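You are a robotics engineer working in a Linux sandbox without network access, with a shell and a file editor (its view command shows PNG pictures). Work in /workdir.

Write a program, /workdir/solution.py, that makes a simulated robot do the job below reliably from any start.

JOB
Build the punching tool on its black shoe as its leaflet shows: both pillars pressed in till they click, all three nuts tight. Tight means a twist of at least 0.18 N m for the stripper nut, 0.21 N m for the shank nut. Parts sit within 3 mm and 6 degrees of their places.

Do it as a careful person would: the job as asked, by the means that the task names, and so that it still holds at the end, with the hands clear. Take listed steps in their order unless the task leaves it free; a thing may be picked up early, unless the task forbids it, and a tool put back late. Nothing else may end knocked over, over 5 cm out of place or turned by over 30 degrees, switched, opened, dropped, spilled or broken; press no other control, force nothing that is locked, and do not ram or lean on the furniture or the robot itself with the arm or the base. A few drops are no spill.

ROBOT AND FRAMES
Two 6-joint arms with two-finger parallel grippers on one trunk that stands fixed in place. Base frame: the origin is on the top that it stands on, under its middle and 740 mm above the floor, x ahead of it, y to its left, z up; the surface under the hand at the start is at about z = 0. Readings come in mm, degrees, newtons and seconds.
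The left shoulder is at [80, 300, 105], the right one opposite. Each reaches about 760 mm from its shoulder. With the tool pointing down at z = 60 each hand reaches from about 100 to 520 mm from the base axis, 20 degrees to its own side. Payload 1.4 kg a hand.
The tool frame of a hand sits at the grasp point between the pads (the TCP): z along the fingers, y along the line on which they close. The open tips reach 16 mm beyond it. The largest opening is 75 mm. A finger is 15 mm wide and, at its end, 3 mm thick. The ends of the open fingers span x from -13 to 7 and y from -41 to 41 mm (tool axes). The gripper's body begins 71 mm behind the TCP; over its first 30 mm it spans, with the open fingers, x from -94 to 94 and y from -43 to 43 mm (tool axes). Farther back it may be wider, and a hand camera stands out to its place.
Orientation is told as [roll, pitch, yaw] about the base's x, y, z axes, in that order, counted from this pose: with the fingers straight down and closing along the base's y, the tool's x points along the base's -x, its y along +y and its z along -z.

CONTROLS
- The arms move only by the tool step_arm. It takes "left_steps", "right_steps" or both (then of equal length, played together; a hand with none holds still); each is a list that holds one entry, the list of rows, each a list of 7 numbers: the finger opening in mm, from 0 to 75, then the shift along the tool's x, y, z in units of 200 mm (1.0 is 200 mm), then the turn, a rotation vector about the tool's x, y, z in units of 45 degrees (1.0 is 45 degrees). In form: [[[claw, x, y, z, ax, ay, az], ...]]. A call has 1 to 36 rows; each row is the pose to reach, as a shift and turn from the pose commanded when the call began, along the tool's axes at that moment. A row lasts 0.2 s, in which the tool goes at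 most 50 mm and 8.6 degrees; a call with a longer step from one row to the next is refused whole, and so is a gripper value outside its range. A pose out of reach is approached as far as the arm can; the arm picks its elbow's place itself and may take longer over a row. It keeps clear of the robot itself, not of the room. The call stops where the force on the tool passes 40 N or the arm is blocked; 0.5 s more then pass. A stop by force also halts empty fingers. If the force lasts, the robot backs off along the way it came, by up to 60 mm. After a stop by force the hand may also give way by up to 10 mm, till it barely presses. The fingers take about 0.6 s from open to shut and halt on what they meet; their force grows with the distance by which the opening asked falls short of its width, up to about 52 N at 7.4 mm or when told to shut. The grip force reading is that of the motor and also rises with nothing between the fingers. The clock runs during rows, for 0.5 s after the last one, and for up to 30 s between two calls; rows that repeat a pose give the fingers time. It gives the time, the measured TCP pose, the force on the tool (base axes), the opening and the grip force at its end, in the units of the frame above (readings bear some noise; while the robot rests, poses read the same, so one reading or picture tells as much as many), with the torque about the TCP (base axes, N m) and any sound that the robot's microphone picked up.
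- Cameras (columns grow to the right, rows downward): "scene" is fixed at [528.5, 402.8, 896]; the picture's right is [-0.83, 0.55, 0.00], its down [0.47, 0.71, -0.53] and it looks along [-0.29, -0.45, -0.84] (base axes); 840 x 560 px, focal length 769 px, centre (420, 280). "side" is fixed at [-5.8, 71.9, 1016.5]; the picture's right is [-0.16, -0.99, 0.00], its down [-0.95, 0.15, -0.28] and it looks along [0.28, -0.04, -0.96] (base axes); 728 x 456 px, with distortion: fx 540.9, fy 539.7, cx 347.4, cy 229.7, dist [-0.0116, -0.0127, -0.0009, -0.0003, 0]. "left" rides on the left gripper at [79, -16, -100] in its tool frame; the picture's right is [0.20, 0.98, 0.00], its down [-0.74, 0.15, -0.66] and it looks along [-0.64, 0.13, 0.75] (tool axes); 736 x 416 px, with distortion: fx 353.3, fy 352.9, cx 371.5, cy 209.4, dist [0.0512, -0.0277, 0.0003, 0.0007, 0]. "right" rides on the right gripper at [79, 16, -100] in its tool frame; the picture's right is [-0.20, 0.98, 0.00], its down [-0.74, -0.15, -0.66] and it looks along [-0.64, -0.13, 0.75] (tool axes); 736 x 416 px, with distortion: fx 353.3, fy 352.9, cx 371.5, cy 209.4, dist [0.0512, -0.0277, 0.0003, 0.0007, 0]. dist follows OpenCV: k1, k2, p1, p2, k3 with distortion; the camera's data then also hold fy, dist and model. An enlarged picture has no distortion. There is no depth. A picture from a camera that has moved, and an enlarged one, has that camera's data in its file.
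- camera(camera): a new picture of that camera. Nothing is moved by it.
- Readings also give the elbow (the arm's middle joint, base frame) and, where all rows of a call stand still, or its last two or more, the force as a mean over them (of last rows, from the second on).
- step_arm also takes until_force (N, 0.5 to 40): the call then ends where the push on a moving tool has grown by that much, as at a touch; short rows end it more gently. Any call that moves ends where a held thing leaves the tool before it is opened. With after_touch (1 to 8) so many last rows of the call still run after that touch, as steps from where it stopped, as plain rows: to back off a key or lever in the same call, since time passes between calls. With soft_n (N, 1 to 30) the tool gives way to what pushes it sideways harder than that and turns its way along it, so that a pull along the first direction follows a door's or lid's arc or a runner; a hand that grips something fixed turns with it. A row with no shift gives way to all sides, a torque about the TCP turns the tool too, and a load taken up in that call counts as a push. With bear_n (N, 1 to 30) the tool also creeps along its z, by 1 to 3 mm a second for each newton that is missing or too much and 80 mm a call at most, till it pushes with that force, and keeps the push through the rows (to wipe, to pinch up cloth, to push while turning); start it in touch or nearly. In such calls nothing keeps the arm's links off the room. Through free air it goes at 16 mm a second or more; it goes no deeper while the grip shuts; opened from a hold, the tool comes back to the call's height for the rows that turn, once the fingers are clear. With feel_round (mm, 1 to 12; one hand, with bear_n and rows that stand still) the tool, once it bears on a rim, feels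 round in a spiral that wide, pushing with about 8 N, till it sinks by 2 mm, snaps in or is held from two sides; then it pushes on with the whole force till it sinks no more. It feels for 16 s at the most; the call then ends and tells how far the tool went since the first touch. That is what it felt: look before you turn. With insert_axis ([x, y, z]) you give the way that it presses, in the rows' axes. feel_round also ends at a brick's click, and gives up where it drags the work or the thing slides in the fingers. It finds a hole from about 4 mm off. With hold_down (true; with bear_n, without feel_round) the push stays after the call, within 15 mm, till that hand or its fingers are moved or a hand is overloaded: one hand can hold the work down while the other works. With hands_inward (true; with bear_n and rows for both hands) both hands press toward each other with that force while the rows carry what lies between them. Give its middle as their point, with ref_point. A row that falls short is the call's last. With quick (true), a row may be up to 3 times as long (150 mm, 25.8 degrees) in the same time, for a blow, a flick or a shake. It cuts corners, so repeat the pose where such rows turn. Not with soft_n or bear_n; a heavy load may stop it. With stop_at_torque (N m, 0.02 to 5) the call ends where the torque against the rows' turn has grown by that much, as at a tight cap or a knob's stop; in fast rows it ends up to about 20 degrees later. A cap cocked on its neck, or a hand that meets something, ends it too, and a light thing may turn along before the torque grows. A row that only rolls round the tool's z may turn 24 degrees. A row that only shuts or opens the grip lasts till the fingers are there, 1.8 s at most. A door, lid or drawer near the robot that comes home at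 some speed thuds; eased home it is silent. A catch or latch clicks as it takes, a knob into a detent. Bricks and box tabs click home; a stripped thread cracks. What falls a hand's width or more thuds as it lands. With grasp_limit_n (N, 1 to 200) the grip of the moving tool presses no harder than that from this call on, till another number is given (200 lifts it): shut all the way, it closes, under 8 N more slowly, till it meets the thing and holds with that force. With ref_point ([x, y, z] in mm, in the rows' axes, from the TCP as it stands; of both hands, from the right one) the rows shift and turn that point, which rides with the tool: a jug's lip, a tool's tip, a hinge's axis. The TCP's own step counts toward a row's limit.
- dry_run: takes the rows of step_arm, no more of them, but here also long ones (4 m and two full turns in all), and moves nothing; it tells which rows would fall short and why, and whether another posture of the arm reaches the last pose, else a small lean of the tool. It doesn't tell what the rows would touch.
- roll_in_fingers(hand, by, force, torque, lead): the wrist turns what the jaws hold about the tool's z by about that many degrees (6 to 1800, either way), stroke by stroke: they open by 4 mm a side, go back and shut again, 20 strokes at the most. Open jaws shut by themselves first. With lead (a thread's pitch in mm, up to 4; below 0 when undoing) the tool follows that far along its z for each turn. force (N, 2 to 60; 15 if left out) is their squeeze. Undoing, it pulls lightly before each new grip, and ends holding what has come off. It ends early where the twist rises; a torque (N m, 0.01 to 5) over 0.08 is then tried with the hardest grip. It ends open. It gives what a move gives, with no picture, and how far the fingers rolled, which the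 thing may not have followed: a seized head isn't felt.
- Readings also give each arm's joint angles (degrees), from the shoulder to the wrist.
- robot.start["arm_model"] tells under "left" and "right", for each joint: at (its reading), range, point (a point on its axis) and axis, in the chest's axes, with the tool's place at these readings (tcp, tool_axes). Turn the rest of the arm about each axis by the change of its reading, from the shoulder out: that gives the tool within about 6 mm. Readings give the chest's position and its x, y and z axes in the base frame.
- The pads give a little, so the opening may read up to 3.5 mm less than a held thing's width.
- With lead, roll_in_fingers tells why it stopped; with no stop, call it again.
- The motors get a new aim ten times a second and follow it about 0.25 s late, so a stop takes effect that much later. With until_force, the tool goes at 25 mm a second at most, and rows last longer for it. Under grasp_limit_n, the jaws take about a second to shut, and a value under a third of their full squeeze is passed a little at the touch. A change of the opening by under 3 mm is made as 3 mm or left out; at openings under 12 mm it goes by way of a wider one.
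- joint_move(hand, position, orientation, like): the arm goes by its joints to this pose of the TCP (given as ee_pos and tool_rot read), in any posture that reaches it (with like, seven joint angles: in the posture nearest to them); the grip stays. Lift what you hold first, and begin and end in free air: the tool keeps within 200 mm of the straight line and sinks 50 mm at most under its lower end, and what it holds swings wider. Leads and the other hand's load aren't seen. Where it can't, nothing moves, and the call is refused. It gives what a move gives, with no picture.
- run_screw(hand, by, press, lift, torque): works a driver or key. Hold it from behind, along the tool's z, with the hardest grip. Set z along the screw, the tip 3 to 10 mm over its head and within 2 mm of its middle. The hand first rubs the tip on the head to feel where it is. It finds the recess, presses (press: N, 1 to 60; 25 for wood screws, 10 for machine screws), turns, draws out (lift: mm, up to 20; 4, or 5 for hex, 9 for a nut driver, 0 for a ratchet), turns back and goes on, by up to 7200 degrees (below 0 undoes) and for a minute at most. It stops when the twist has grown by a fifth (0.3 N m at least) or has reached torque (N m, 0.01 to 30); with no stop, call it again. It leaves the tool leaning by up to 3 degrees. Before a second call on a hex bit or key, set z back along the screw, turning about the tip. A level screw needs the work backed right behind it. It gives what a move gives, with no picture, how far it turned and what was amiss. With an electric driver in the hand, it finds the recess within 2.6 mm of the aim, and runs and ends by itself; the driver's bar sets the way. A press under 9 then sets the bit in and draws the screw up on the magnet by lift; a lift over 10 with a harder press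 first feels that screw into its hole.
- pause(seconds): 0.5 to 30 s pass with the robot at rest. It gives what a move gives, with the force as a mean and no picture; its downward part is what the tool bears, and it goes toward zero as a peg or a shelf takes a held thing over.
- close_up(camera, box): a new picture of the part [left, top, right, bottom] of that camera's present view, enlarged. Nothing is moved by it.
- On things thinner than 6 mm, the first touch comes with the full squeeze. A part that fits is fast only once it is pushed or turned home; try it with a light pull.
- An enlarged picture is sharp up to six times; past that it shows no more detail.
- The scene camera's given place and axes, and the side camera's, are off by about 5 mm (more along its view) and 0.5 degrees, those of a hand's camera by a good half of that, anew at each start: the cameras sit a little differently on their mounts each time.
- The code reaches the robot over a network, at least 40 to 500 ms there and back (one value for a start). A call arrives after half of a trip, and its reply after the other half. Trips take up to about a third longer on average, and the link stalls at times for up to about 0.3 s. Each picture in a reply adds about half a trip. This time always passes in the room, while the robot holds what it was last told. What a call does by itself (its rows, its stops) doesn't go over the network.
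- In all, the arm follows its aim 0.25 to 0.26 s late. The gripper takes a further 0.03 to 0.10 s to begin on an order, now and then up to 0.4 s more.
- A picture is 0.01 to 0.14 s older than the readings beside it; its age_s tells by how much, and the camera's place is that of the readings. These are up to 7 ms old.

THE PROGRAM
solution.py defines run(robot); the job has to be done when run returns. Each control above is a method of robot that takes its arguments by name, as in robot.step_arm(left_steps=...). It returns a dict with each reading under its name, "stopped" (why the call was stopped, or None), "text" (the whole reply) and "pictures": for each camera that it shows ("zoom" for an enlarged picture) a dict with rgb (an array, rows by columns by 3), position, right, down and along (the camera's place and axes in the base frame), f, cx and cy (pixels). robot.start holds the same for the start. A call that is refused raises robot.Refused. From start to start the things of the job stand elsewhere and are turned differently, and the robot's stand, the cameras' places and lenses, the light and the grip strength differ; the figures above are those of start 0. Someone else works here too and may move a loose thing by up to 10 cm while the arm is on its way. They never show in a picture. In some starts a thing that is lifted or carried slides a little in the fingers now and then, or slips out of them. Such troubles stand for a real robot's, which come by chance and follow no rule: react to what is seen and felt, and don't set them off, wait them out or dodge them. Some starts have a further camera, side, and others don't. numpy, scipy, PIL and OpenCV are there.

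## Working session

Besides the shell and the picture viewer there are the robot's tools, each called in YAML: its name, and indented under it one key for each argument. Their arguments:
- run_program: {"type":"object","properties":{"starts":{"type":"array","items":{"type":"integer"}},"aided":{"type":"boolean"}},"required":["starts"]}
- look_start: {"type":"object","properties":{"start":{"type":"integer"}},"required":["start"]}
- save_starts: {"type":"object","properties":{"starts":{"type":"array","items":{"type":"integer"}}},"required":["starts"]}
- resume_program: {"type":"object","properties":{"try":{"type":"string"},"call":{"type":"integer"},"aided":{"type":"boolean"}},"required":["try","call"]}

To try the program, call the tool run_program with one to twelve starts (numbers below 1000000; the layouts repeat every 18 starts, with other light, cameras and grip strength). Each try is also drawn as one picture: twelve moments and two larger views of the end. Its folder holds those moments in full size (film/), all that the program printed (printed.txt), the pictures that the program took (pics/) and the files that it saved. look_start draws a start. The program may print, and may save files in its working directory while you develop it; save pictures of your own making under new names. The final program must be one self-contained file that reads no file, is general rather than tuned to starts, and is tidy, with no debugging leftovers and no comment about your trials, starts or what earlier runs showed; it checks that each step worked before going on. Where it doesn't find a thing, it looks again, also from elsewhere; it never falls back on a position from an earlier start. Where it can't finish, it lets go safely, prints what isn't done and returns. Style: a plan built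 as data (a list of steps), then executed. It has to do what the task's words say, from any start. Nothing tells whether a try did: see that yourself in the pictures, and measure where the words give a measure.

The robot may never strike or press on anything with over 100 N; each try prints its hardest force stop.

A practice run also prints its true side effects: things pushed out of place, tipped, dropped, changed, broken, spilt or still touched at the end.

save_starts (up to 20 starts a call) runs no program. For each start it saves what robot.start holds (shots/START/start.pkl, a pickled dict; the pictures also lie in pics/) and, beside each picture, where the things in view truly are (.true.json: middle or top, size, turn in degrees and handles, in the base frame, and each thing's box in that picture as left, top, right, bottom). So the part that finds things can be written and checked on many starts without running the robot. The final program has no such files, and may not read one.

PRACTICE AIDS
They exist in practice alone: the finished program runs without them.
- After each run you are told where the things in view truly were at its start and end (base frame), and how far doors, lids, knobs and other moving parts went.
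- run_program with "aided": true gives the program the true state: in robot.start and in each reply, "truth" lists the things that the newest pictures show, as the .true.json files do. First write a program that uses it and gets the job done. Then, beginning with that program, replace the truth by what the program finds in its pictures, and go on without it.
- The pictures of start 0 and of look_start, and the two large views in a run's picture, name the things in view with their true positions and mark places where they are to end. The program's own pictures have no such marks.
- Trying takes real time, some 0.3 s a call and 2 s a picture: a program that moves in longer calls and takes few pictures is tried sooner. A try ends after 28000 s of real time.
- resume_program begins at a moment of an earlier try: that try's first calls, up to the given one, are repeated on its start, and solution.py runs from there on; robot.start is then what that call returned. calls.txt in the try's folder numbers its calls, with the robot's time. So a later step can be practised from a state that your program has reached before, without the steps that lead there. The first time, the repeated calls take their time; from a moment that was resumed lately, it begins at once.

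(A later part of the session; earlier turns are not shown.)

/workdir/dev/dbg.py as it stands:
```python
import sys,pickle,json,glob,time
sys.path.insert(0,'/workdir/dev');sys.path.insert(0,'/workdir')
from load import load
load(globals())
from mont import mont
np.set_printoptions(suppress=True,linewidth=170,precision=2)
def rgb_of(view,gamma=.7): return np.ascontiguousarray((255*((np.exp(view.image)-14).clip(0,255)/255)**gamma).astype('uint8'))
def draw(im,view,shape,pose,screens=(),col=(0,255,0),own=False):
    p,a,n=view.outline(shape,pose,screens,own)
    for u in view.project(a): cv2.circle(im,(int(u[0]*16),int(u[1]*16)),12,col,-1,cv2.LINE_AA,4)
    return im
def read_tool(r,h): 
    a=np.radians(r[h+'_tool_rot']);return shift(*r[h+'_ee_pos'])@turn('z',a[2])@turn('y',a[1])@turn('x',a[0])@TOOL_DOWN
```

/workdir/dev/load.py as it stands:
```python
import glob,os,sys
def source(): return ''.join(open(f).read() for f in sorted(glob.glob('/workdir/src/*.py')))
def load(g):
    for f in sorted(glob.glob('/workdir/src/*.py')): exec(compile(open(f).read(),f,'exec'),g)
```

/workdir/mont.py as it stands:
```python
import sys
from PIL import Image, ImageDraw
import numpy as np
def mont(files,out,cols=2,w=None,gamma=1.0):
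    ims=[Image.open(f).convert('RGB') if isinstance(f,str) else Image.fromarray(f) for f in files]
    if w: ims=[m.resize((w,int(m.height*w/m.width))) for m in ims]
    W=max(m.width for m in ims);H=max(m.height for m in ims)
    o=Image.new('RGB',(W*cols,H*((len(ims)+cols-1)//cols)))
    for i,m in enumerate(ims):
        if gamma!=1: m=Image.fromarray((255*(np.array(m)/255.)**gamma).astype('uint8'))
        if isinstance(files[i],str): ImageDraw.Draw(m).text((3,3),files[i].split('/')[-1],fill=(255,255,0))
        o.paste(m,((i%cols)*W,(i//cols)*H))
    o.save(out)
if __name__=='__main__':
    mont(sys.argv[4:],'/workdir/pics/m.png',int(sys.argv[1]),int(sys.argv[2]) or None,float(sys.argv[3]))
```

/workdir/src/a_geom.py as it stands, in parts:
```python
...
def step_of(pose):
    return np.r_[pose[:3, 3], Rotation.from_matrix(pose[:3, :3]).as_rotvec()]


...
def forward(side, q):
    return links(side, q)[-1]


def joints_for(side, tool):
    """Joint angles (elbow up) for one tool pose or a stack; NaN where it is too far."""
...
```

View /workdir/start0/pics/000_scene.png

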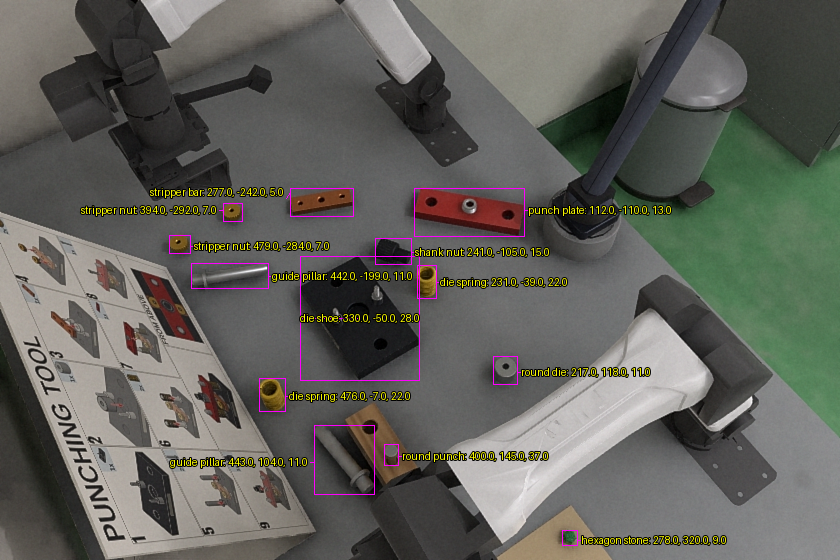

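View /workdir/start0/pics/000_side.png

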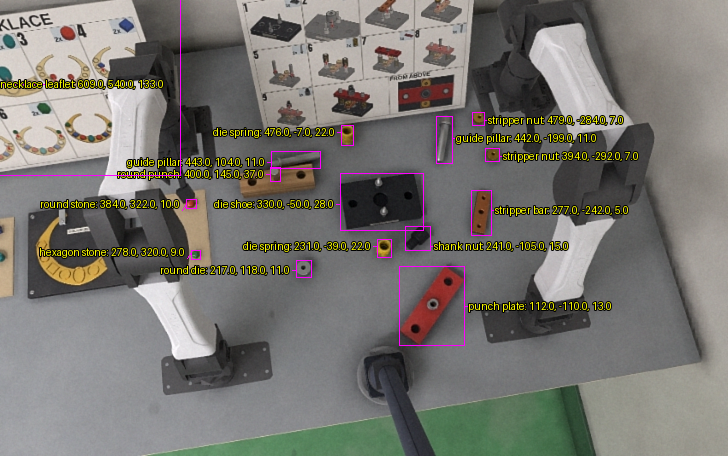

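```bash
cd /workdir; cat > dev/lay.py <<'E'
from dbg import *
for k in range(18):
    s=pickle.load(open(f'/workdir/shots/{k}/start.pkl','rb'))
    T={}
    for f in glob.glob(f'/workdir/shots/{k}/pics/*.true.json'):
        j=json.load(open(f))
        if k==0 and 'side' in f: print(str(j)[:1500])
        for t in (j if isinstance(j,list) else j.get('things',j.get('truth'))):
            T[(t['name'],tuple(t['centre']))]=t
    print(k,'; '.join('%s %d,%d%s'%(n.split()[-1][:5] if 'nut' not in n else n[:5],c[0],c[1],'/%d'%t['yaw'] if n.split()[-1] in('shoe','bar','plate','pillar') or n=='shank nut' else '') for (n,c),t in sorted(T.items()) if any(w in n for w in('die','strip','guide','punch ','shank','round p'))))
E
cd dev; python lay.py; ls ../runs/002_start0/pics | head -30
```

```text
{'time_s': 0.0, 'things': [{'name': 'die shoe', 'centre': [330.0, -50.0, 28.0], 'size': [150.0, 90.0, 55.0], 'yaw': -90.0, 'tilt': 0, 'foot_top_z': [0.0, 55.0], 'box': [340, 173, 423, 230]}, {'name': 'die spring', 'centre': [231.0, -39.0, 22.0], 'size': [25.0, 25.0, 44.0], 'yaw': -11.0, 'tilt': 0, 'foot_top_z': [0.0, 44.0], 'box': [377, 239, 391, 257]}, {'name': 'die spring', 'centre': [476.0, -7.0, 22.0], 'size': [25.0, 25.0, 44.0], 'yaw': -32.0, 'tilt': 0, 'foot_top_z': [0.0, 44.0], 'box': [341, 125, 353, 145]}, {'name': 'round die', 'centre': [217.0, 118.0, 11.0], 'size': [27.0, 27.0, 22.0], 'yaw': -98.0, 'tilt': 0, 'foot_top_z': [0.0, 22.0], 'box': [296, 260, 311, 277]}, {'name': 'stripper bar', 'centre': [277.0, -242.0, 5.0], 'size': [26.0, 86.0, 10.0], 'yaw': -111.0, 'tilt': 0, 'foot_top_z': [0.0, 10.0], 'box': [471, 190, 491, 235]}, {'name': 'punch plate', 'centre': [112.0, -110.0, 13.0], 'size': [150.0, 44.0, 26.0], 'yaw': 135.0, 'tilt': 0, 'foot_top_z': [0.0, 26.0], 'box': [399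, 266, 464, 345]}, {'name': 'round punch', 'centre': [400.0, 145.0, 37.0], 'size': [15.0, 15.0, 65.0], 'yaw': -90.0, 'tilt': 0, 'foot_top_z': [4.0, 69.0], 'box': [270, 167, 280, 181]}, {'name': 'guide pillar', 'centre': [443.0, 104.0, 11.0], 'size': [26.0, 26.0, 99.0], 'yaw': -83.0, 'tilt': 94, 'foot_top_z': [-5.0, 27.0], 'box': [271, 151, 320, 168]}, {'name': 'stripper nut', 'centre': [479.0, -284.0, 7.0], 'size': [25.0, 25.0, 14.0], 'yaw': -78.0, 'tilt': 0, 'foot_top_z': [0.0, 14.0], 'box': [
0 shoe 330,-50/-90; sprin 231,-39; sprin 476,-7; pilla 442,-199/160; pilla 443,104/-83; plate 112,-110/135; die 217,118; punch 400,145; shank 241,-105/-55; bar 277,-242/-111; strip 394,-292; strip 479,-284
1 shoe 295,-7/-164; sprin 143,15; sprin 159,119; pilla 136,-80/-148; pilla 343,178/162; plate 262,-430/-9; die 382,171; punch 300,145; shank 289,-159/-136; bar -10,-200/168; strip 185,-158; strip 334,-258
2 shoe 217,88/106; sprin 315,206; sprin 347,-73; pilla 325,-155/-147; pilla 426,60/-130; plate 373,-275/91; die 348,50; punch 400,145; shank 57,-143/28; bar 440,-64/4; strip 443,-178; strip 462,-291
3 shoe 340,-41/-169; sprin 172,180; sprin 298,172; pilla 153,-28/-5; pilla 360,185/159; plate 170,-396/-88; die 100,-64; punch 350,95; shank 322,-143/3; bar 143,-235/84; strip 130,-123; strip 211,-89
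4 shoe 324,-172/-89; sprin 215,-190; sprin 473,90; pilla 249,60/-86; pilla 431,-28/-144; plate 176,-421/-69; die 341,153; punch 400,45; shank 378,-431/151; bar 270,-318/172; strip 417,-160; strip 425,-227
5 shoe 282,30/175; sprin 199,229; sprin 206,138; pilla 325,192/-105; pilla 427,48/177; plate 339,-158/-38; die 469,-41; punch 400,245; shank 91,-140/-3; bar 453,-257/179; strip 399,-4; strip 460,16
6 shoe 273,-194/-89; sprin 118,-154; sprin 307,8; pilla 396,93/87; pilla 404,-130/-18; plate 179,-359/-85; die 204,-64; punch 350,45; shank 249,-425/25; bar 402,-411/-124; strip 251,-58; strip 309,-392
7 shoe 179,35/-5; sprin 277,264; sprin 332,62; pilla 336,249/8; pilla 436,153/-92; plate 309,-208/100; die 293,-22; punch 400,145; shank 89,-134/129; bar 323,-381/121; strip 135,-197; strip 417,-103
8 shoe 179,-61/167; sprin 93,140; sprin 347,89; pilla 278,136/92; pilla 388,-51/-138; plate 268,-247/-49; die 385,13; punch 400,145; shank 492,-318/19; bar 308,-41/179; strip 149,-333; strip 461,-247
9 shoe 200,-8/87; sprin 347,-41; sprin 437,158; pilla 169,151/-138; pilla 358,260/34; plate 190,-195/20; die 449,264; punch 350,145; shank 262,-439/-95; bar 338,-186/154; strip 220,-284; strip 290,-77
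10 shoe 185,-144/167; sprin 222,29; sprin 323,-24; pilla 388,154/-15; pilla 418,-137/37; plate 282,-341/85; die 163,32; punch 400,45; shank 383,-489/-141; bar 422,-217/-85; strip 201,-303; strip 391,-54
11 shoe 332,-175/96; sprin 169,34; sprin 283,-28; pilla 331,117/180; pilla 473,82/0; plate 162,-118/67; die 357,46; punch 400,-5; shank 440,-272/47; bar 386,-435/-93; strip 296,-370; strip 419,-193
12 shoe 268,-26/-87; sprin 254,225; sprin 312,240; pilla 159,183/142; pilla 287,101/102; plate 216,-236/-106; die 351,53; punch 350,195; shank 346,-293/40; bar 160,80/-30; strip 79,-54; strip 324,-195
13 shoe 343,-198/-90; sprin 150,-59; sprin 235,66; pilla 301,23/-99; pilla 486,134/90; plate 196,-174/-118; die 155,94; punch 400,45; shank 438,-219/-52; bar 403,-447/42; strip 138,-435; strip 313,-415
14 shoe 330,-50/-90; sprin 120,-108; sprin 469,74; pilla 150,6/91; pilla 166,184/67; plate 377,-231/-94; die 153,-46; punch 400,145; shank 260,-198/44; bar 221,-17/15; strip 311,-337; strip 407,19
15 shoe 346,-54/-93; sprin 235,124; sprin 453,70; pilla 209,-45/79; pilla 263,-98/-32; plate 208,-239/-34; die 333,93; punch 400,145; shank 385,-295/145; bar 450,-71/147; strip 261,-39; strip 459,-182
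16 shoe 340,-19/134; sprin 114,207; sprin 394,294; pilla 112,123/21; pilla 164,79/93; plate 141,-147/13; die 276,136; punch 350,145; shank -4,-101/-93; bar 205,-46/-34; strip 306,-206; strip 417,-185
17 shoe 326,-230/179; sprin 280,29; sprin 410,-143; pilla 222,102/159; pilla 440,-51/-170; plate 165,-415/54; die 301,-116; punch 400,45; shank 155,-141/43; bar 327,-360/-170; strip 397,-364; strip 433,-424
000_left.json
000_left.png
000_right.json
000_right.png
000_scene.json
000_scene.png
000_side.json
000_side.png
001_zoom.json
001_zoom.png
002_zoom.json
002_zoom.png
003_zoom.json
003_zoom.png
004_zoom.json
004_zoom.png
005_zoom.json
005_zoom.png
006_zoom.json
006_zoom.png
007_zoom.json
007_zoom.png
008_zoom.json
008_zoom.png
009_zoom.json
009_zoom.png
010_zoom.json
010_zoom.png
011_zoom.json
011_zoom.png
```

```bash
cd /workdir; ls runs/002_start0/pics/*zoom.png | wc -l; python mont.py 3 620 0.8 $(ls runs/002_start0/pics/*zoom.png | head -12); cat runs/002_start0/calls.txt | head -20
```

```text
13
1 0.2 s close_up
2 0.5 s close_up
3 0.9 s close_up
4 1.2 s close_up
5 1.6 s close_up
6 1.9 s close_up
7 2.3 s close_up
8 2.6 s close_up
9 3.0 s close_up
10 3.4 s close_up
11 3.7 s close_up
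12 4.0 s close_up
13 4.4 s close_up
```

View /workdir/pics/m.png

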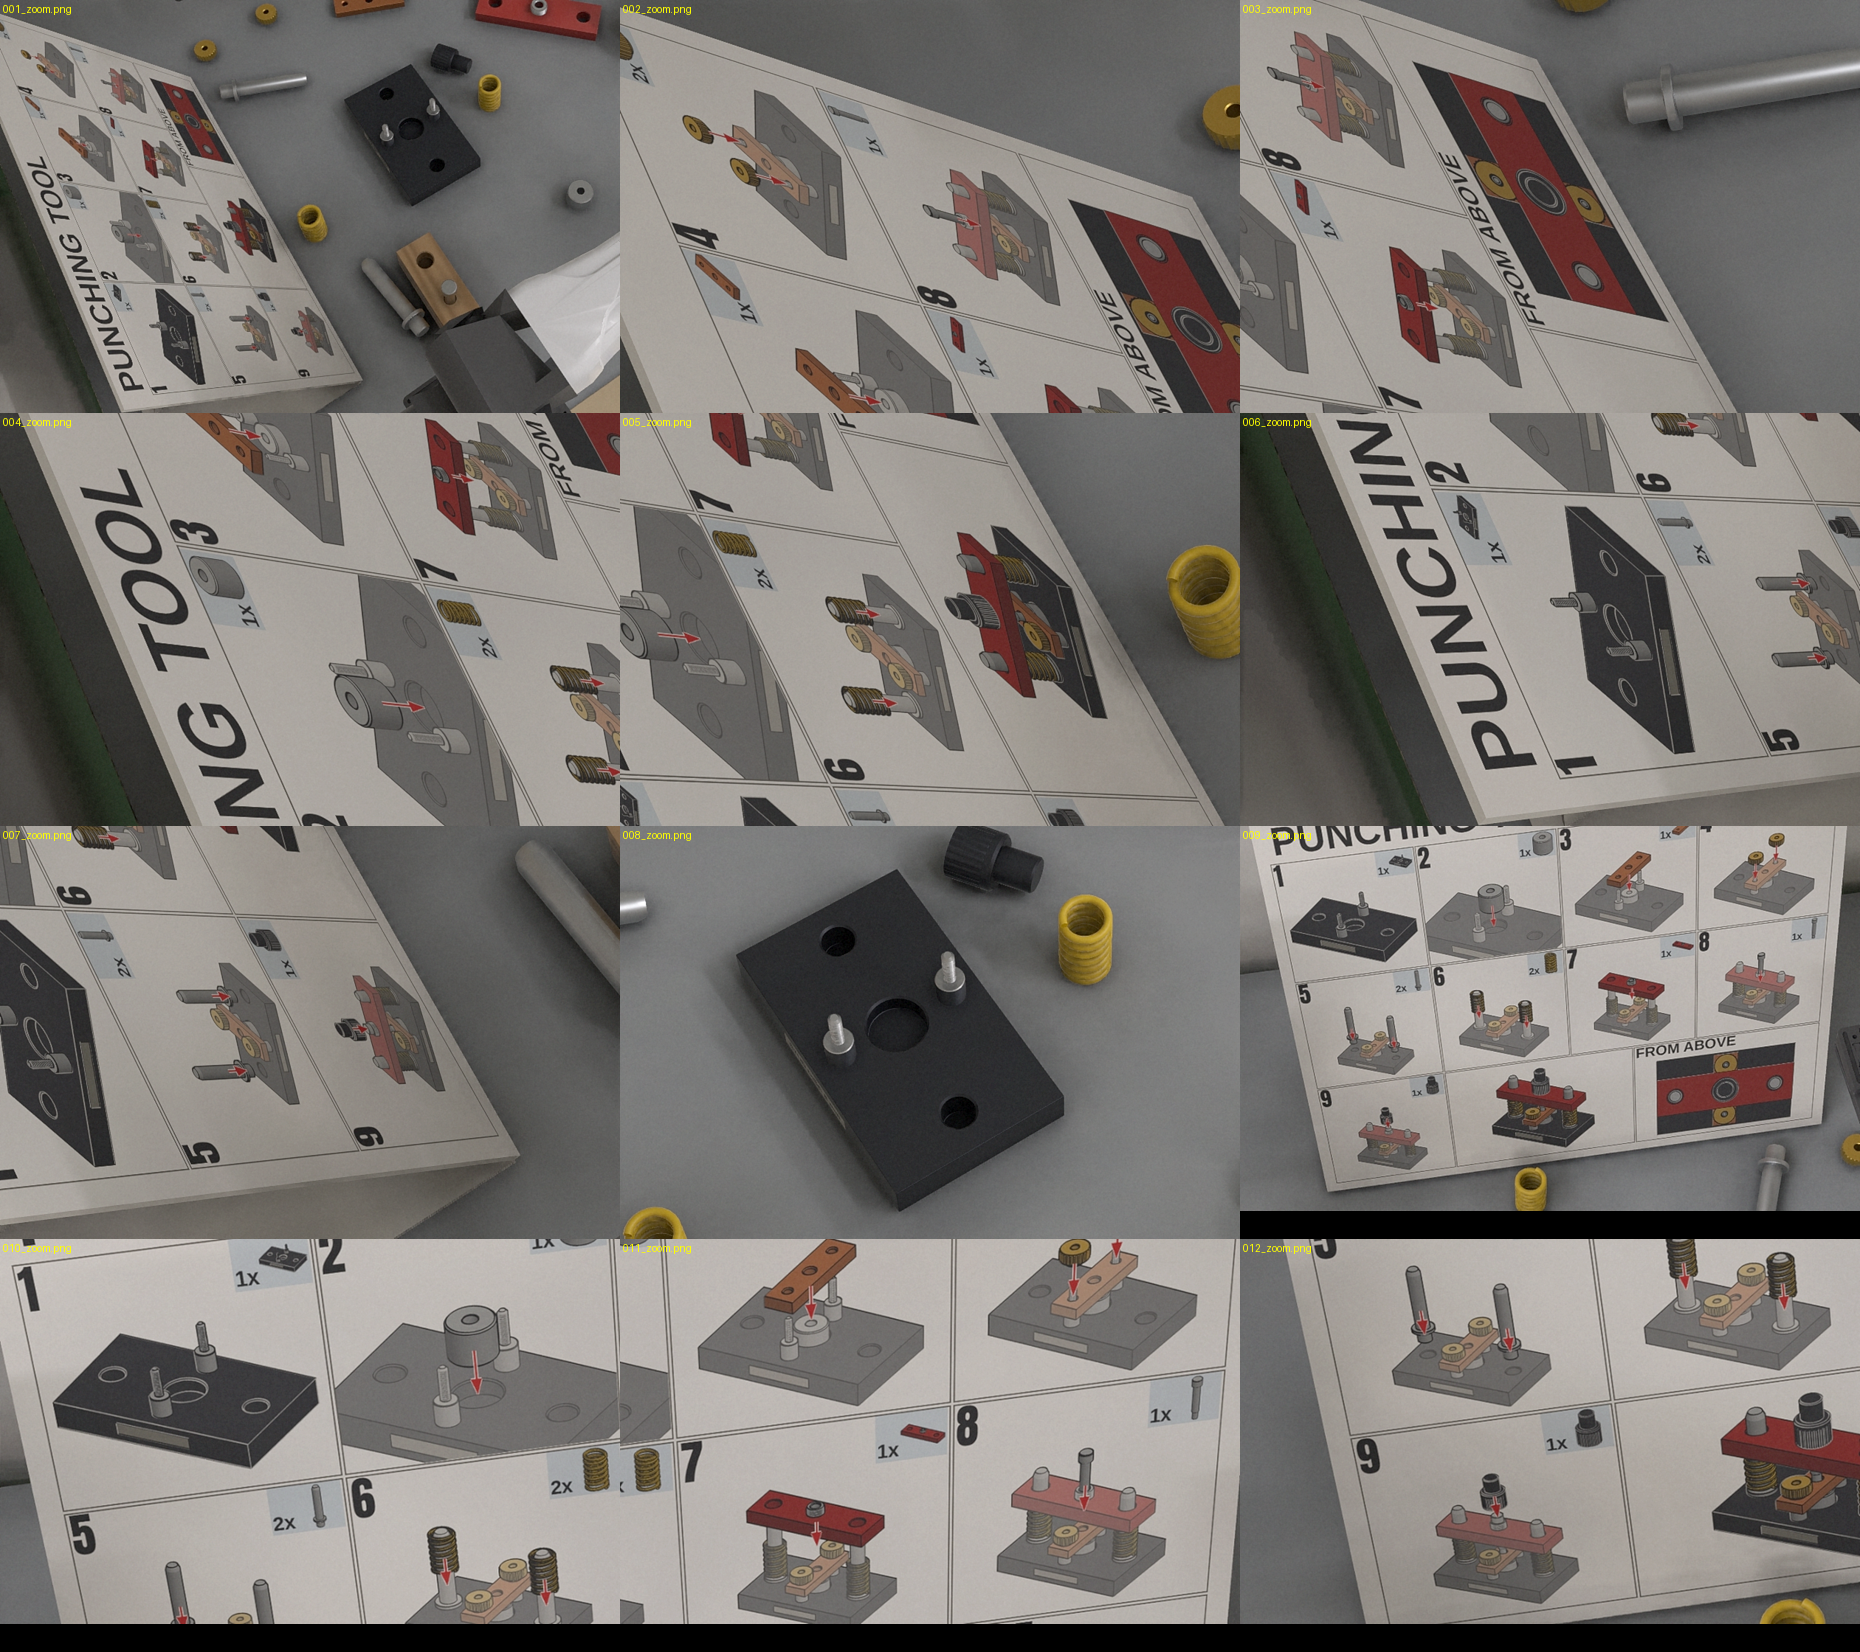

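```bash
cd /workdir/dev; cat > frc.py <<'E'
from dbg import *
s,o=pickle.load(open('../runs/004_start0/out.pkl','rb'))
print(o[0].keys());print(o[3]['r']['text'])
print([k for k in s])
E
python frc.py; sed -n 1,30p ../runs/004_start0/printed.txt | cut -c1-220; cat ../solution.py
```

```text
dict_keys(['hand', 'cmd', 'r', 'c'])
time_s: 57.2
left_ee_pos: [397.3, 296.5, 109.9]
left_tool_rot: [-0.2, 1.4, 0.0]
left_force: [0.5, -0.5, 0.5]
left_mean force: [0.12, 0.08, 0.3]
left_ft_torque: [-0.02, -0.01, 0.02]
left_width: 74.9
left_grip_force: 0.0
left_joint angles: [0.4, 25.8, 0.0, 76.5, 79.1, 89.8, 0.4]
left_elbow: [194.8, 298.9, 343.0]
right_ee_pos: [252.9, -87.3, 174.3]
right_tool_rot: [24.8, -5.0, -16.9]
right_force: [0.8, 0.3, 0.9]
right_mean force: [0.57, 1.02, 0.02]
right_ft_torque: [0.01, 0.0, -0.01]
right_width: 74.9
right_grip_force: 0.0
right_joint angles: [34.2, -11.9, 0.0, 108.0, 61.3, 78.4, 52.3]
right_elbow: [32.1, -319.0, 363.0]
right joints allow a turn about the tool's z of: [60.0, -180.0]
chest position: [0.0, 0.1, 105.0]
chest axes: [[1.0, 0.0, 0.0], [0.0, 1.0, 0.0], [0.0, 0.0, 1.0]]
['stopped', 'text', 'time_s', 'left_ee_pos', 'left_tool_rot', 'left_force', 'left_ft_torque', 'left_width', 'left_grip_force', 'left_joint angles', 'left_elbow', 'right_ee_pos', 'right_tool_rot', 'right_force', 'right_ft_torque', 'right_width', 'right_grip_force', 'right_joint angles', 'right_elbow', 'chest position', 'chest axes', 'truth', 'pictures', 'arm_model']
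jm right t 1.1 q [ 0.1 10.9 90.6 68.3  0.   0.2] err [ 0.08  0.1  -0.06 -0.15  0.05  0.27] dp [ 0.9  0.5 -0.3] F [4.1, 0.3, 2.1] None 
time_s: 1.1
left_ee_pos: [397.3, 296.2, 110.0]
left_tool_rot: [-0.2, 1.4, -0.1]
left_force: [1.6, 0.0, 0.8]
left_ft_torque: [-0.01, -0.03, 0.01]
left_width: 74.9
left_grip_force: 0.0
left_joint angles: [0.5, 25.8, 0.0, 76.5, 79.1, 89.8, 0.4]
left_elbow: [194.8, 298.9, 343.0]
right_ee_pos: [380.9, -299.5, 129.7]
right_tool_rot: [0.0, -10.1, -0.2]
right_force: [4.1, 0.3, 2.1]
right_ft_torque: [0.04, 0.05, -0.02]
right_width: 74.9
right_grip_force: 0.1
right_joint angles: [0.1, 10.9, 0.0, 90.6, 68.3, 90.0, 0.2]
right_elbow: [130.0, -299.8, 364.0]
chest position: [0.0, 0.1, 105.0]
chest axes: [[1.0, 0.0, 0.0], [0.0, 1.0, 0.0], [0.0, 0.0, 1.0]]
go right t 3.8 q [ 51.4  19.2  80.6  76.3   9.5 -10.1] err [ 0.06 -0.4   0.55 -0.45 -0.08  0.2 ] dp [-0.8  0.1 -0.3] F [-1.5, -1.2, -0.5] None 
taken dict_keys(['stopped', 'text', 'taken', 'truth', 'pictures'])
go right t 7.3 q [ 23.9   5.5  97.1  67.5 -23.8  34.6] err [ 0.09  0.19 -0.06  0.06  0.27 -0.12] dp [ 0.2 -0.2 -1.1] F [1.2, 0.3, 1.0] None 
go right t 8.8 q [ 23.9   5.5  97.1  67.5 -23.8  34.6] err [ 0.07  0.17  0.18 -0.16  0.27 -0.14] dp [ 0.2 -0.3 -2.1] F [0.2, 1.5, 0.2] None 
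go right t 9.9 q [ 23.9   5.5  97.1  67.5 -23.8  34.6] err [ 0.09  0.24  0.32 -0.23  0.3  -0.14] dp [-0.  -0.4 -3.1] F [-0.1, 0.4, -0.2] None 
go right t 11.1 q [ 23.9   5.5  97.1  67.7 -23.8  34.6] err [ 0.1   0.19  0.51 -0.38  0.3  -0.12] dp [-0.2 -0.4 -3.7] F [0.4, 0.3, -1.0] None 
go right t 12.2 q [ 23.9   5.4  96.7  68.  -23.8  34.6] err [ 0.08  0.14  0.35 -0.3   0.27 -0.13] dp [ 0.1 -0.3 -2.7] F [0.2, 0.4, -0.3] None 
go right t 13.4 q [ 23.9   5.4  96.5  68.2 -23.8  34.6] err [ 0.12  0.2   0.27 -0.16  0.31 -0.11] dp [-0.2 -0.3 -2.7] F [-0.6, 0.9, -1.0] None 
go right t 14.5 q [ 23.9   5.4  96.4  68.4 -23.8  34.6] err [ 0.12  0.14  0.45 -0.28  0.31 -0.11] dp [-0.4 -0.4 -3.2] F [0.8, 0.5, -0.9] None 
go right t 15.6 q [ 23.9   5.4  96.4  68.4 -23.8  34.6] err [ 0.16  0.15  0.22 -0.07  0.31 -0.06] dp [-0.5 -0.2 -2.2] F [-0.2, 0.6, -0.8] None 
import sys;sys.path.insert(0,'/workdir/dev')
from x0 import *
def run(robot):
    rng=np.random.default_rng(1);out=[]
    tr=robot.start['truth']
    A={h:Arm(robot,h) for h in('left','right')}
    home={h:T(rpy2R([0,-10,0]),(380,300 if h=='left' else -300,130)) for h in A}
    for h in A: A[h].jm(home[h])
    for h in A:
        for w in(75,50,25,0):
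            A[h].jgo(home[h],w=w,hold=4)
            out.append(dict(hand=h,what='finger',r=A[h].r,c=robot.close_up(camera=h,box=[0,0,736,416])))
            out.append(dict(hand=h,what='fingerz',r=A[h].r,c=robot.close_up(camera=h,box=[210,100,530,280])))
        A[h].w=75
    for hand,name,k,half in [('right','die shoe',0,80),('right','shank nut',0,35),('right','stripper bar',0,50),('right','stripper nut',1,25),('right','guide pillar',1,60),('right','punch plate',0,80),('left','round die',0,25),('left','round punch',0,70),('left','die spring',0,35)]:
        a=A[hand];o=A['left' if hand=='right' else 'right']
        if np.linalg.norm(o.cmd-home[o.hand])>1:o.jgo(home[o.hand])
        c0=np.array([t['centre'] for t in tr if t['name']==name][k]);n=0;tries=0
        while n<3 and tries<20000:
            tries+=1
            az=np.arctan2(c0[1]-BASE[hand][1],c0[0]-60)
            R=Rz(az)@Ry(np.radians(rng.uniform(-45,35)))@Rx(np.radians(rng.uniform(-25,25)))@Rz(np.radians([-70,0,70][n]+rng.uniform(-30,30)))@R0
            C=T(R)@CAM[hand];d=rng.uniform(190,260)
            view=C[:3,2]-0.2*C[:3,1];view/=np.linalg.norm(view)
            p=c0-view*d-C[:3,3];M=T(R,p)
            if not ok(hand,M,5) or p[2]<100 or p[0]>420 or view[2]>-0.6 or np.hypot(*(p+C[:3,3])[:2])<150 or np.hypot(*(p+C[:3,3]-BASE[hand])[:2])<130: continue
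            n+=1
            a.jgo(M)
            out.append(dict(hand=hand,what=name,r=a.r,c=zoom(robot,hand,M@CAM[hand],c0,half*1.3)))
        pickle.dump((robot.start,out),open('out.pkl','wb'))
    # the fingers of one hand seen by the other
    for h in A:A[h].jgo(home[h])
    A['left'].jgo(T(rpy2R([0,0,-30]),(280,90,90)))
    for yaw,pitch in((0,-30),(-50,-30),(40,-30)):
      best=None
      A['left'].jgo(T(rpy2R([0,0,-30+yaw]),(280,90,110)))
      M=T(rpy2R([0,-35,55]),(210,-70,110));assert ok('right',M)
      A['right'].jgo(M)
      out.append(dict(hand='right',what='other',r=A['right'].r,c=robot.close_up(camera='right',box=[0,0,736,416])))
    pickle.dump((robot.start,out),open('out.pkl','wb'))
```

```bash
cd /workdir/dev; cat > frc.py <<'E'
from dbg import *
s,o=pickle.load(open('../runs/004_start0/out.pkl','rb'))
def jac(h,q):
    T=forward(h,q);J=[]
    for e in np.eye(6)*1e-6:
        T2=forward(h,q+e);J.append(np.r_[(T2[:3,3]-T[:3,3])/1e3,step_of(T2@inv(T))[3:]]/1e-6)
    return np.array(J)
for e in o:
    h=e['hand'];r=e['r'];q=joints_for(h,read_tool(r,h));qc=joints_for(h,e['cmd'])
    F=r.get(h+'_mean force',r[h+'_force'])
    print(h[0],np.degrees(q-qc),jac(h,q)@np.r_[F,r[h+'_ft_torque']],F)
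E
python frc.py; sed -n 30,75p ../runs/004_start0/printed.txt | cut -c1-220
```

```text
r [ 0.06 -0.4   0.55 -0.45 -0.08  0.2 ] [-0.04  0.55  1.43  0.92 -0.12  0.07] [-2.98, -3.18, -2.34]
r [ 0.09  0.19 -0.06  0.06  0.27 -0.12] [-0.4  -0.23 -1.14 -0.79 -0.01  0.11] [3.4, 1.28, 1.46]
r [-0.21 -0.29  0.21 -0.08 -0.25 -0.28] [-0.32  0.52  1.24  0.77  0.11 -0.15] [-0.81, -2.86, -1.98]
r [ 0.15  0.29 -0.22 -0.02  0.43  0.39] [ 0.07  0.06 -0.21 -0.24 -0.06  0.06] [0.57, 1.02, 0.02]
r [ 0.06 -0.04  0.    0.18  0.22  0.16] [ 0.43  0.43  1.09  0.65 -0.02  0.05] [-2.97, -0.47, -1.7]
r [-0.32  0.21 -0.22 -0.21 -0.48  0.07] [ 0.25 -0.17 -0.69 -0.5  -0.02 -0.06] [0.88, 1.93, 1.13]
r [-0.03  0.05 -0.05  0.12 -0.03 -0.05] [ 0.33 -0.25 -0.8  -0.52 -0.11 -0.05] [0.68, 2.01, 1.13]
r [  24.72  -23.69   28.48  -22.45   27.69 -187.08] [ 0.29 -0.23 -0.42 -0.24 -0.11 -0.06] [-0.2, 0.9, 0.7]
r [  22.38  -18.38   23.36  -19.73   19.82 -190.33] [-0.21 -0.31 -0.39 -0.11  0.17 -0.04] [0.55, -0.42, 1.11]
r [-16.05  -5.48  16.61 -20.73 -25.05 -61.52] [ 0.37 -0.4  -1.29 -0.77 -0.09 -0.13] [1.4, 2.9, 1.6]
r [  7.92  12.01  -5.15  -1.68  -0.59 -41.51] [ 0.1   0.08  0.19  0.18 -0.02 -0.  ] [-0.52, -0.24, -0.06]
r [  0.98 -11.36  25.49 -27.16  -5.94 -41.54] [ 0.1  -0.12 -0.25 -0.15 -0.    0.04] [-0.1, 0.6, 0.3]
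r [  8.34  19.55 -15.06   5.91  -1.21 -33.83] [-0.06  0.1   0.02 -0.05  0.05 -0.02] [0.24, -0.04, -0.29]
r [  8.69  20.68 -17.33   7.26  -0.09 -33.8 ] [ 0.21  0.08  0.16  0.09  0.01 -0.02] [-0.73, -0.02, -0.33]
l [-0.04 -0.17  0.1   0.26 -0.31  0.26] [-0.42  0.22  0.81  0.59 -0.09  0.12] [-2.69, 1.46, -1.37]
l [ 1.46 -2.08  2.6  -2.12  2.12  3.74] [ 0.02  1.21  2.32  1.68 -0.03  0.31] [-3.3, 5.7, -3.7]
l [ 1.49 -0.21  0.4  -0.28  2.13  3.28] [-0.22  0.57  0.78  0.4   0.05 -0.09] [-1.6, 0.81, -1.82]
l [ 1.66 -3.05  3.48 -3.19  2.37  3.7 ] [-0.32 -0.08 -0.79 -0.58  0.03  0.06] [0.65, -2.85, 0.84]
l [ 2.95 -0.34  0.4  -0.65  3.91  3.88] [ 0.01 -0.33 -0.9  -0.58  0.03 -0.11] [1.09, -1.76, 1.16]
l [ 1.82  0.3  -0.35  0.22  2.38  3.47] [ 0.13 -0.06 -0.03  0.01 -0.01 -0.03] [0.13, 0.24, 0.15]
l [ 2.16  2.27 -1.97  1.82  2.96  4.23] [ 0.19 -0.29 -1.13 -0.76  0.07 -0.1 ] [2.56, -2.2, 1.51]
l [ 1.26 -1.77  2.34 -1.83  1.86  3.27] [ 0.05  0.67  1.24  0.97 -0.03  0.06] [-2.23, 3.37, -2.06]
l [ 1.84 -0.41  0.82 -0.62  2.16  3.53] [-0.17 -0.49 -1.23 -0.9  -0.02  0.13] [1.93, -2.73, 1.86]
l [ 3.03  1.56 -0.79  0.38  4.71  3.59] [ 0.37 -0.05 -0.36 -0.24 -0.13 -0.04] [1.38, -0.1, 0.22]
l [ 1.83 -0.08  0.49 -0.35  2.12  3.48] [-0.06 -0.16 -0.77 -0.73  0.01  0.09] [1.96, -2.33, 0.98]
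l [ 2.3   0.55 -0.25  0.1   3.38  3.57] [ 0.41 -0.36 -1.06 -0.72 -0.09 -0.09] [2.47, -1.51, 1.24]
l [ 1.72  0.8  -0.87  0.64  2.77  3.36] [-0.44  0.24  0.85  0.61  0.1   0.02] [-2.46, 1.13, -0.94]
l [ 1.47  0.22 -0.34 -0.01  2.14  3.69] [-0.18  0.69  1.37  1.03 -0.12  0.2 ] [-2.88, 3.34, -2.32]
go right t 15.6 q [ 23.9   5.4  96.4  68.4 -23.8  34.6] err [ 0.16  0.15  0.22 -0.07  0.31 -0.06] dp [-0.5 -0.2 -2.2] F [-0.2, 0.6, -0.8] None 
go right t 16.8 q [ 23.9   5.4  96.4  68.3 -23.8  34.6] err [ 0.19  0.17 -0.01  0.12  0.32 -0.03] dp [-0.5 -0.  -1.3] F [1.3, -0.1, 0.1] None 
go right t 17.9 q [ 23.9   5.3  96.5  68.2 -23.8  34.6] err [ 0.13  0.08 -0.11  0.19  0.28 -0.08] dp [-0.3 -0.2 -0.4] F [1.7, -0.2, 0.0] None 
go right t 19.1 q [ 23.9   5.3  96.7  68.  -23.8  34.6] err [ 0.1   0.05 -0.    0.13  0.27 -0.11] dp [-0.4 -0.4 -0.7] F [0.6, 0.3, 0.5] None 
go right t 20.2 q [ 23.9   5.3  96.8  67.8 -23.8  34.6] err [ 0.15  0.11 -0.22  0.19  0.33 -0.06] dp [ 0.1 -0.  -0.1] F [0.9, -0.2, 0.2] None 
go right t 21.3 q [ 23.9   5.3  97.2  67.5 -23.8  34.6] err [ 0.08  0.09 -0.1   0.19  0.27 -0.13] dp [-0.2 -0.4 -0.5] F [1.1, -0.1, 1.0] None 
go right t 22.5 q [ 23.9   5.3  97.3  67.3 -23.8  34.7] err [ 0.11  0.09 -0.24  0.18  0.24 -0.09] dp [ 0.2 -0.   0.2] F [0.5, -0.3, 0.5] None 
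go right t 23.6 q [ 23.9   5.3  97.5  67.2 -23.8  34.6] err [ 0.09  0.03 -0.14  0.25  0.29 -0.01] dp [-0.3 -0.4  0. ] F [0.6, 1.1, 0.8] None 
go right t 24.7 q [ 24.    5.3  97.7  66.8 -23.8  34.7] err [ 0.23  0.11 -0.23  0.15  0.35  0.02] dp [-0.   0.4 -0.1] F [1.0, 0.5, -0.3] None 
go right t 25.9 q [ 23.9   5.3  98.1  66.5 -23.8  34.7] err [ 0.12  0.1  -0.12  0.07  0.35  0.01] dp [ 0.3 -0.1 -0.5] F [0.9, 0.4, 0.3] None 
go right t 27.0 q [ 23.9   5.3  98.1  66.5 -23.8  34.7] err [ 0.13 -0.09  0.11  0.02  0.35  0.02] dp [-0.5 -0.4 -0.6] F [-0.5, -0.7, -0.1] None 
go right t 28.1 q [ 23.9   5.3  98.1  66.5 -23.8  34.7] err [ 0.2  -0.3   0.34 -0.04  0.36  0.1 ] dp [-1.5 -0.4 -0.6] F [-0.6, -0.7, -0.2] None 
go right t 29.3 q [ 23.8   5.5  97.8  66.5 -23.8  34.7] err [ 0.22 -0.35  0.3  -0.14  0.35  0.24] dp [-1.1 -0.  -0.1] F [-2.0, 0.0, -0.8] None 
go right t 30.4 q [ 23.8   5.7  97.7  66.5 -23.8  34.7] err [ 0.28 -0.36  0.38 -0.15  0.31  0.32] dp [-1.6  0.3 -0.3] F [-1.8, 0.2, -1.1] None 
go right t 31.6 q [ 23.5   5.9  97.3  66.6 -23.8  34.5] err [ 0.07 -0.31  0.22 -0.07  0.34  0.19] dp [-0.5 -0.6  0.1] F [-1.8, -0.1, -0.4] None 
go right t 32.7 q [ 23.5   6.1  97.2  66.6 -23.8  34.5] err [ 0.11 -0.44  0.45 -0.2   0.35  0.23] dp [-1.1 -0.6 -0.3] F [-0.3, -0.9, -0.8] None 
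go right t 33.8 q [ 23.4   6.3  96.8  66.6 -23.8  34.4] err [ 0.12 -0.37  0.25 -0.19  0.42  0.34] dp [-0.3 -0.3  0.2] F [-0.6, -0.7, -0.6] None 
go right t 35.0 q [ 23.3   6.6  96.7  66.6 -23.8  34.4] err [ 0.16 -0.42  0.53 -0.36  0.37  0.39] dp [-0.9 -0.2 -0.7] F [-2.0, -0.1, -0.6] None 
go right t 36.1 q [ 23.3   6.6  96.7  66.6 -23.8  34.4] err [ 0.09 -0.21  0.29 -0.3   0.36  0.32] dp [ 0.1 -0.2 -0.7] F [-1.1, 0.0, -1.2] None 
go right t 37.3 q [ 23.4   6.5  96.7  66.6 -23.8  34.4] err [ 0.07 -0.    0.03 -0.2   0.34  0.19] dp [ 0.8 -0.  -0.6] F [0.1, 0.8, -0.6] None 
go right t 38.4 q [ 23.4   6.5  96.9  66.6 -23.8  34.4] err [ 0.02  0.25 -0.22 -0.03  0.36  0.12] dp [ 1.5 -0.1 -0.8] F [1.8, 0.1, 0.7] None 
go right t 39.6 q [ 23.5   6.3  97.1  66.6 -23.8  34.4] err [-0.08  0.21 -0.07 -0.1   0.35  0.01] dp [ 1.5 -0.7 -1.3] F [0.9, 0.9, 0.2] None 
go right t 40.7 q [ 23.5   6.   97.5  66.6 -23.8  34.4] err [-0.1   0.21 -0.03 -0.01  0.27 -0.1 ] dp [ 1.  -0.9 -1.4] F [1.6, -0.4, 1.3] None 
go right t 41.9 q [ 23.6   5.9  97.5  66.6 -23.8  34.4] err [-0.13  0.26 -0.22  0.01  0.24 -0.13] dp [ 1.7 -0.7 -0.7] F [1.1, 0.6, 0.7] None 
go right t 43.0 q [ 23.6   5.6  97.8  66.6 -23.8  34.5] err [-0.11  0.2  -0.21  0.11  0.32 -0.13] dp [ 1.3 -1.  -0.6] F [1.6, 0.2, -0.2] None 
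go right t 44.1 q [ 23.6   5.5  97.9  66.6 -23.8  34.5] err [-0.15  0.3  -0.3   0.12  0.32 -0.17] dp [ 1.8 -1.  -0.7] F [4.2, 0.5, 1.5] None 
go right t 45.3 q [ 23.7   5.2  98.3  66.5 -23.8  34.6] err [-0.12  0.23 -0.18  0.14  0.27 -0.13] dp [ 1.1 -1.  -0.8] F [1.3, 0.5, 0.1] None 
go right t 46.4 q [ 23.8   5.1  98.5  66.5 -23.8  34.7] err [-0.22  0.29 -0.2   0.14  0.25 -0.24] dp [ 1.5 -1.4 -1. ] F [1.6, 0.1, 0.4] None 
go right t 47.5 q [ 23.8   4.8  98.8  66.4 -23.8  34.7] err [-0.27  0.22 -0.05  0.09  0.24 -0.3 ] dp [ 1.3 -1.8 -1.3] F [1.5, -0.6, 1.0] None 
go right t 48.7 q [ 23.8   4.6  99.   66.4 -23.8  34.7] err [-0.33  0.22 -0.08  0.14  0.23 -0.36] dp [ 1.4 -2.1 -1.2] F [1.8, 0.4, 0.0] None 
pause right t 52.4 q [ 23.8   4.6  99.   66.4 -23.8  34.7] err [-0.33  0.22 -0.08  0.14  0.23 -0.36] dp [ 1.4 -2.1 -1.2] F [1.1, -0.4, 0.1] None 
go right t 54.7 q [56.1  2.7 98.7 65.8 18.3 95.2] err [-0.21 -0.29  0.21 -0.08 -0.25 -0.28] dp [-0.1 -1.   0.5] F [-0.6, -0.9, -0.5] None 
go right t 57.2 q [ 34.2 -11.9 108.   61.3 -11.6  52.3] err [ 0.15  0.29 -0.22 -0.02  0.43  0.39] dp [ 1.3  0.6 -0.4] F [0.8, 0.3, 0.9] None 
go right t 60.3 q [ 24.9  11.9  92.5  69.7 -25.7 -19.3] err [ 0.06 -0.04  0.    0.18  0.22  0.16] dp [-0.7 -0.5  0.1] F [-1.4, -0.4, -1.2] None 
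go right t 61.8 q [ 24.9  11.9  92.5  69.7 -25.7 -19.3] err [ 0.06 -0.04  0.23 -0.04  0.22  0.16] dp [-0.7 -0.5 -0.9] F [-1.2, -0.9, -0.5] None 
go right t 62.9 q [ 24.9  11.9  92.   70.  -25.7 -19.3] err [ 0.01  0.01 -0.05  0.15  0.18  0.01] dp [-0.2 -0.5 -0. ] F [-1.3, 0.0, -0.1] None 
go right t 64.1 q [ 24.9  11.9  91.9  70.2 -25.7 -19.3] err [ 0.05 -0.1   0.09  0.06  0.19  0.16] dp [-0.6 -0.4 -0. ] F [-1.7, 0.2, -0.3] None 
go right t 65.2 q [ 24.8  11.9  91.9  70.4 -25.7 -19.3] err [ 0.06 -0.04  0.22  0.05  0.25  0.16] dp [-1.  -0.7 -0.9] F [-1.4, -0.8, -0.9] None 
go right t 66.3 q [ 24.8  11.9  91.5  70.7 -25.7 -19.4] err [ 0.06 -0.02  0.1   0.15  0.25  0.16] dp [-0.9 -0.7 -0.5] F [-0.7, -0.7, -0.5] None 
go right t 67.5 q [ 24.9  11.9  91.2  71.  -25.7 -19.3] err [ 0.05  0.03 -0.07  0.23  0.21  0.04] dp [-0.5 -0.5 -0. ] F [-1.6, 0.4, -0.6] None 
go right t 68.6 q [ 24.8  11.9  91.2  71.  -25.7 -19.4] err [-0.01 -0.02 -0.21  0.36  0.17 -0.02] dp [-0.3 -0.7  0.9] F [0.4, 0.2, 0.1] None 
go right t 69.7 q [ 24.8  11.9  91.3  70.8 -25.7 -19.4] err [ 0.   -0.06 -0.27  0.45  0.18 -0.  ] dp [-0.5 -0.7  1.4] F [0.3, -0.1, 0.9] None 
go right t 70.9 q [ 24.8  11.9  91.5  70.7 -25.7 -19.4] err [ 0.03 -0.02 -0.34  0.57  0.21  0.02] dp [-0.7 -0.7  1.5] F [-0.5, 0.0, 0.8] None 
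go right t 72.0 q [ 24.8  12.   91.5  70.5 -25.7 -19.4] err [ 0.02 -0.01 -0.45  0.57  0.18  0.01] dp [-0.3 -0.5  1.9] F [-0.3, 0.2, 0.5] None 
go right t 73.2 q [ 24.8  12.   91.9  70.2 -25.7 -19.4] err [-0.    0.03 -0.36  0.55  0.21 -0.02] dp [-0.4 -0.8  1.3] F [0.7, 0.0, 0.3] None 
go right t 74.3 q [ 24.9  12.   91.9  70.  -25.7 -19.4] err [ 0.01  0.08 -0.6   0.64  0.18  0.  ] dp [ 0.1 -0.4  2.1] F [0.2, -0.3, 0.8] None 
```

```bash
cd /workdir/dev; cat > lay2.py <<'E'
from dbg import *
for k in range(18):
    T={}
    for f in glob.glob(f'/workdir/shots/{k}/pics/*.true.json'):
        for t in json.load(open(f))['things']:
            T[(t['name'],tuple(t['centre']))]=t
    o=[t for (n,c),t in sorted(T.items()) if not any(w in n for w in('die','strip','guide','punch ','shank','round p'))]
    s=pickle.load(open(f'/workdir/shots/{k}/start.pkl','rb'))
    print(k,'; '.join('%s %s %s %d'%(t['name'],np.array(t['centre'],int),np.array(t['size'],int),t['yaw']) for t in o if 'stone' not in t['name']),'| stones y>=',min([t['centre'][1] for t in o if 'stone' in t['name']]+[999]),s['chest position'])
E
python lay2.py; cd ..; python mont.py 3 620 0.8 shots/{3,7,8,11,13,16}/pics/000_side.png shots/{3,7,8,11,13,16}/pics/000_scene.png
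```

```text
0 necklace leaflet [609 540 133] [420 193 265] -90 | stones y>= 320.0 [0.0, 0.1, 105.0]
1  | stones y>= 320.0 [0.0, 0.1, 105.1]
2  | stones y>= 320.0 [-0.1, -0.1, 105.0]
3  | stones y>= 272.0 [0.1, -0.1, 105.1]
4  | stones y>= 222.0 [-0.1, -0.1, 105.0]
5  | stones y>= 420.0 [0.1, 0.1, 105.2]
6 necklace leaflet [559 440 133] [420 193 265] -90 | stones y>= 222.0 [0.1, 0.0, 105.0]
7  | stones y>= 320.0 [-0.0, -0.0, 104.9]
8  | stones y>= 320.0 [0.0, -0.0, 105.1]
9  | stones y>= 320.0 [0.0, -0.1, 105.1]
10  | stones y>= 222.0 [-0.0, -0.1, 105.0]
11  | stones y>= 172.0 [0.1, 0.1, 105.0]
12  | stones y>= 370.0 [-0.2, -0.0, 104.9]
13  | stones y>= 222.0 [-0.1, 0.1, 105.0]
14  | stones y>= 320.0 [-0.1, 0.2, 105.1]
15  | stones y>= 320.0 [0.0, 0.1, 105.1]
16  | stones y>= 320.0 [0.1, 0.1, 105.2]
17  | stones y>= 222.0 [-0.0, 0.1, 105.3]
```

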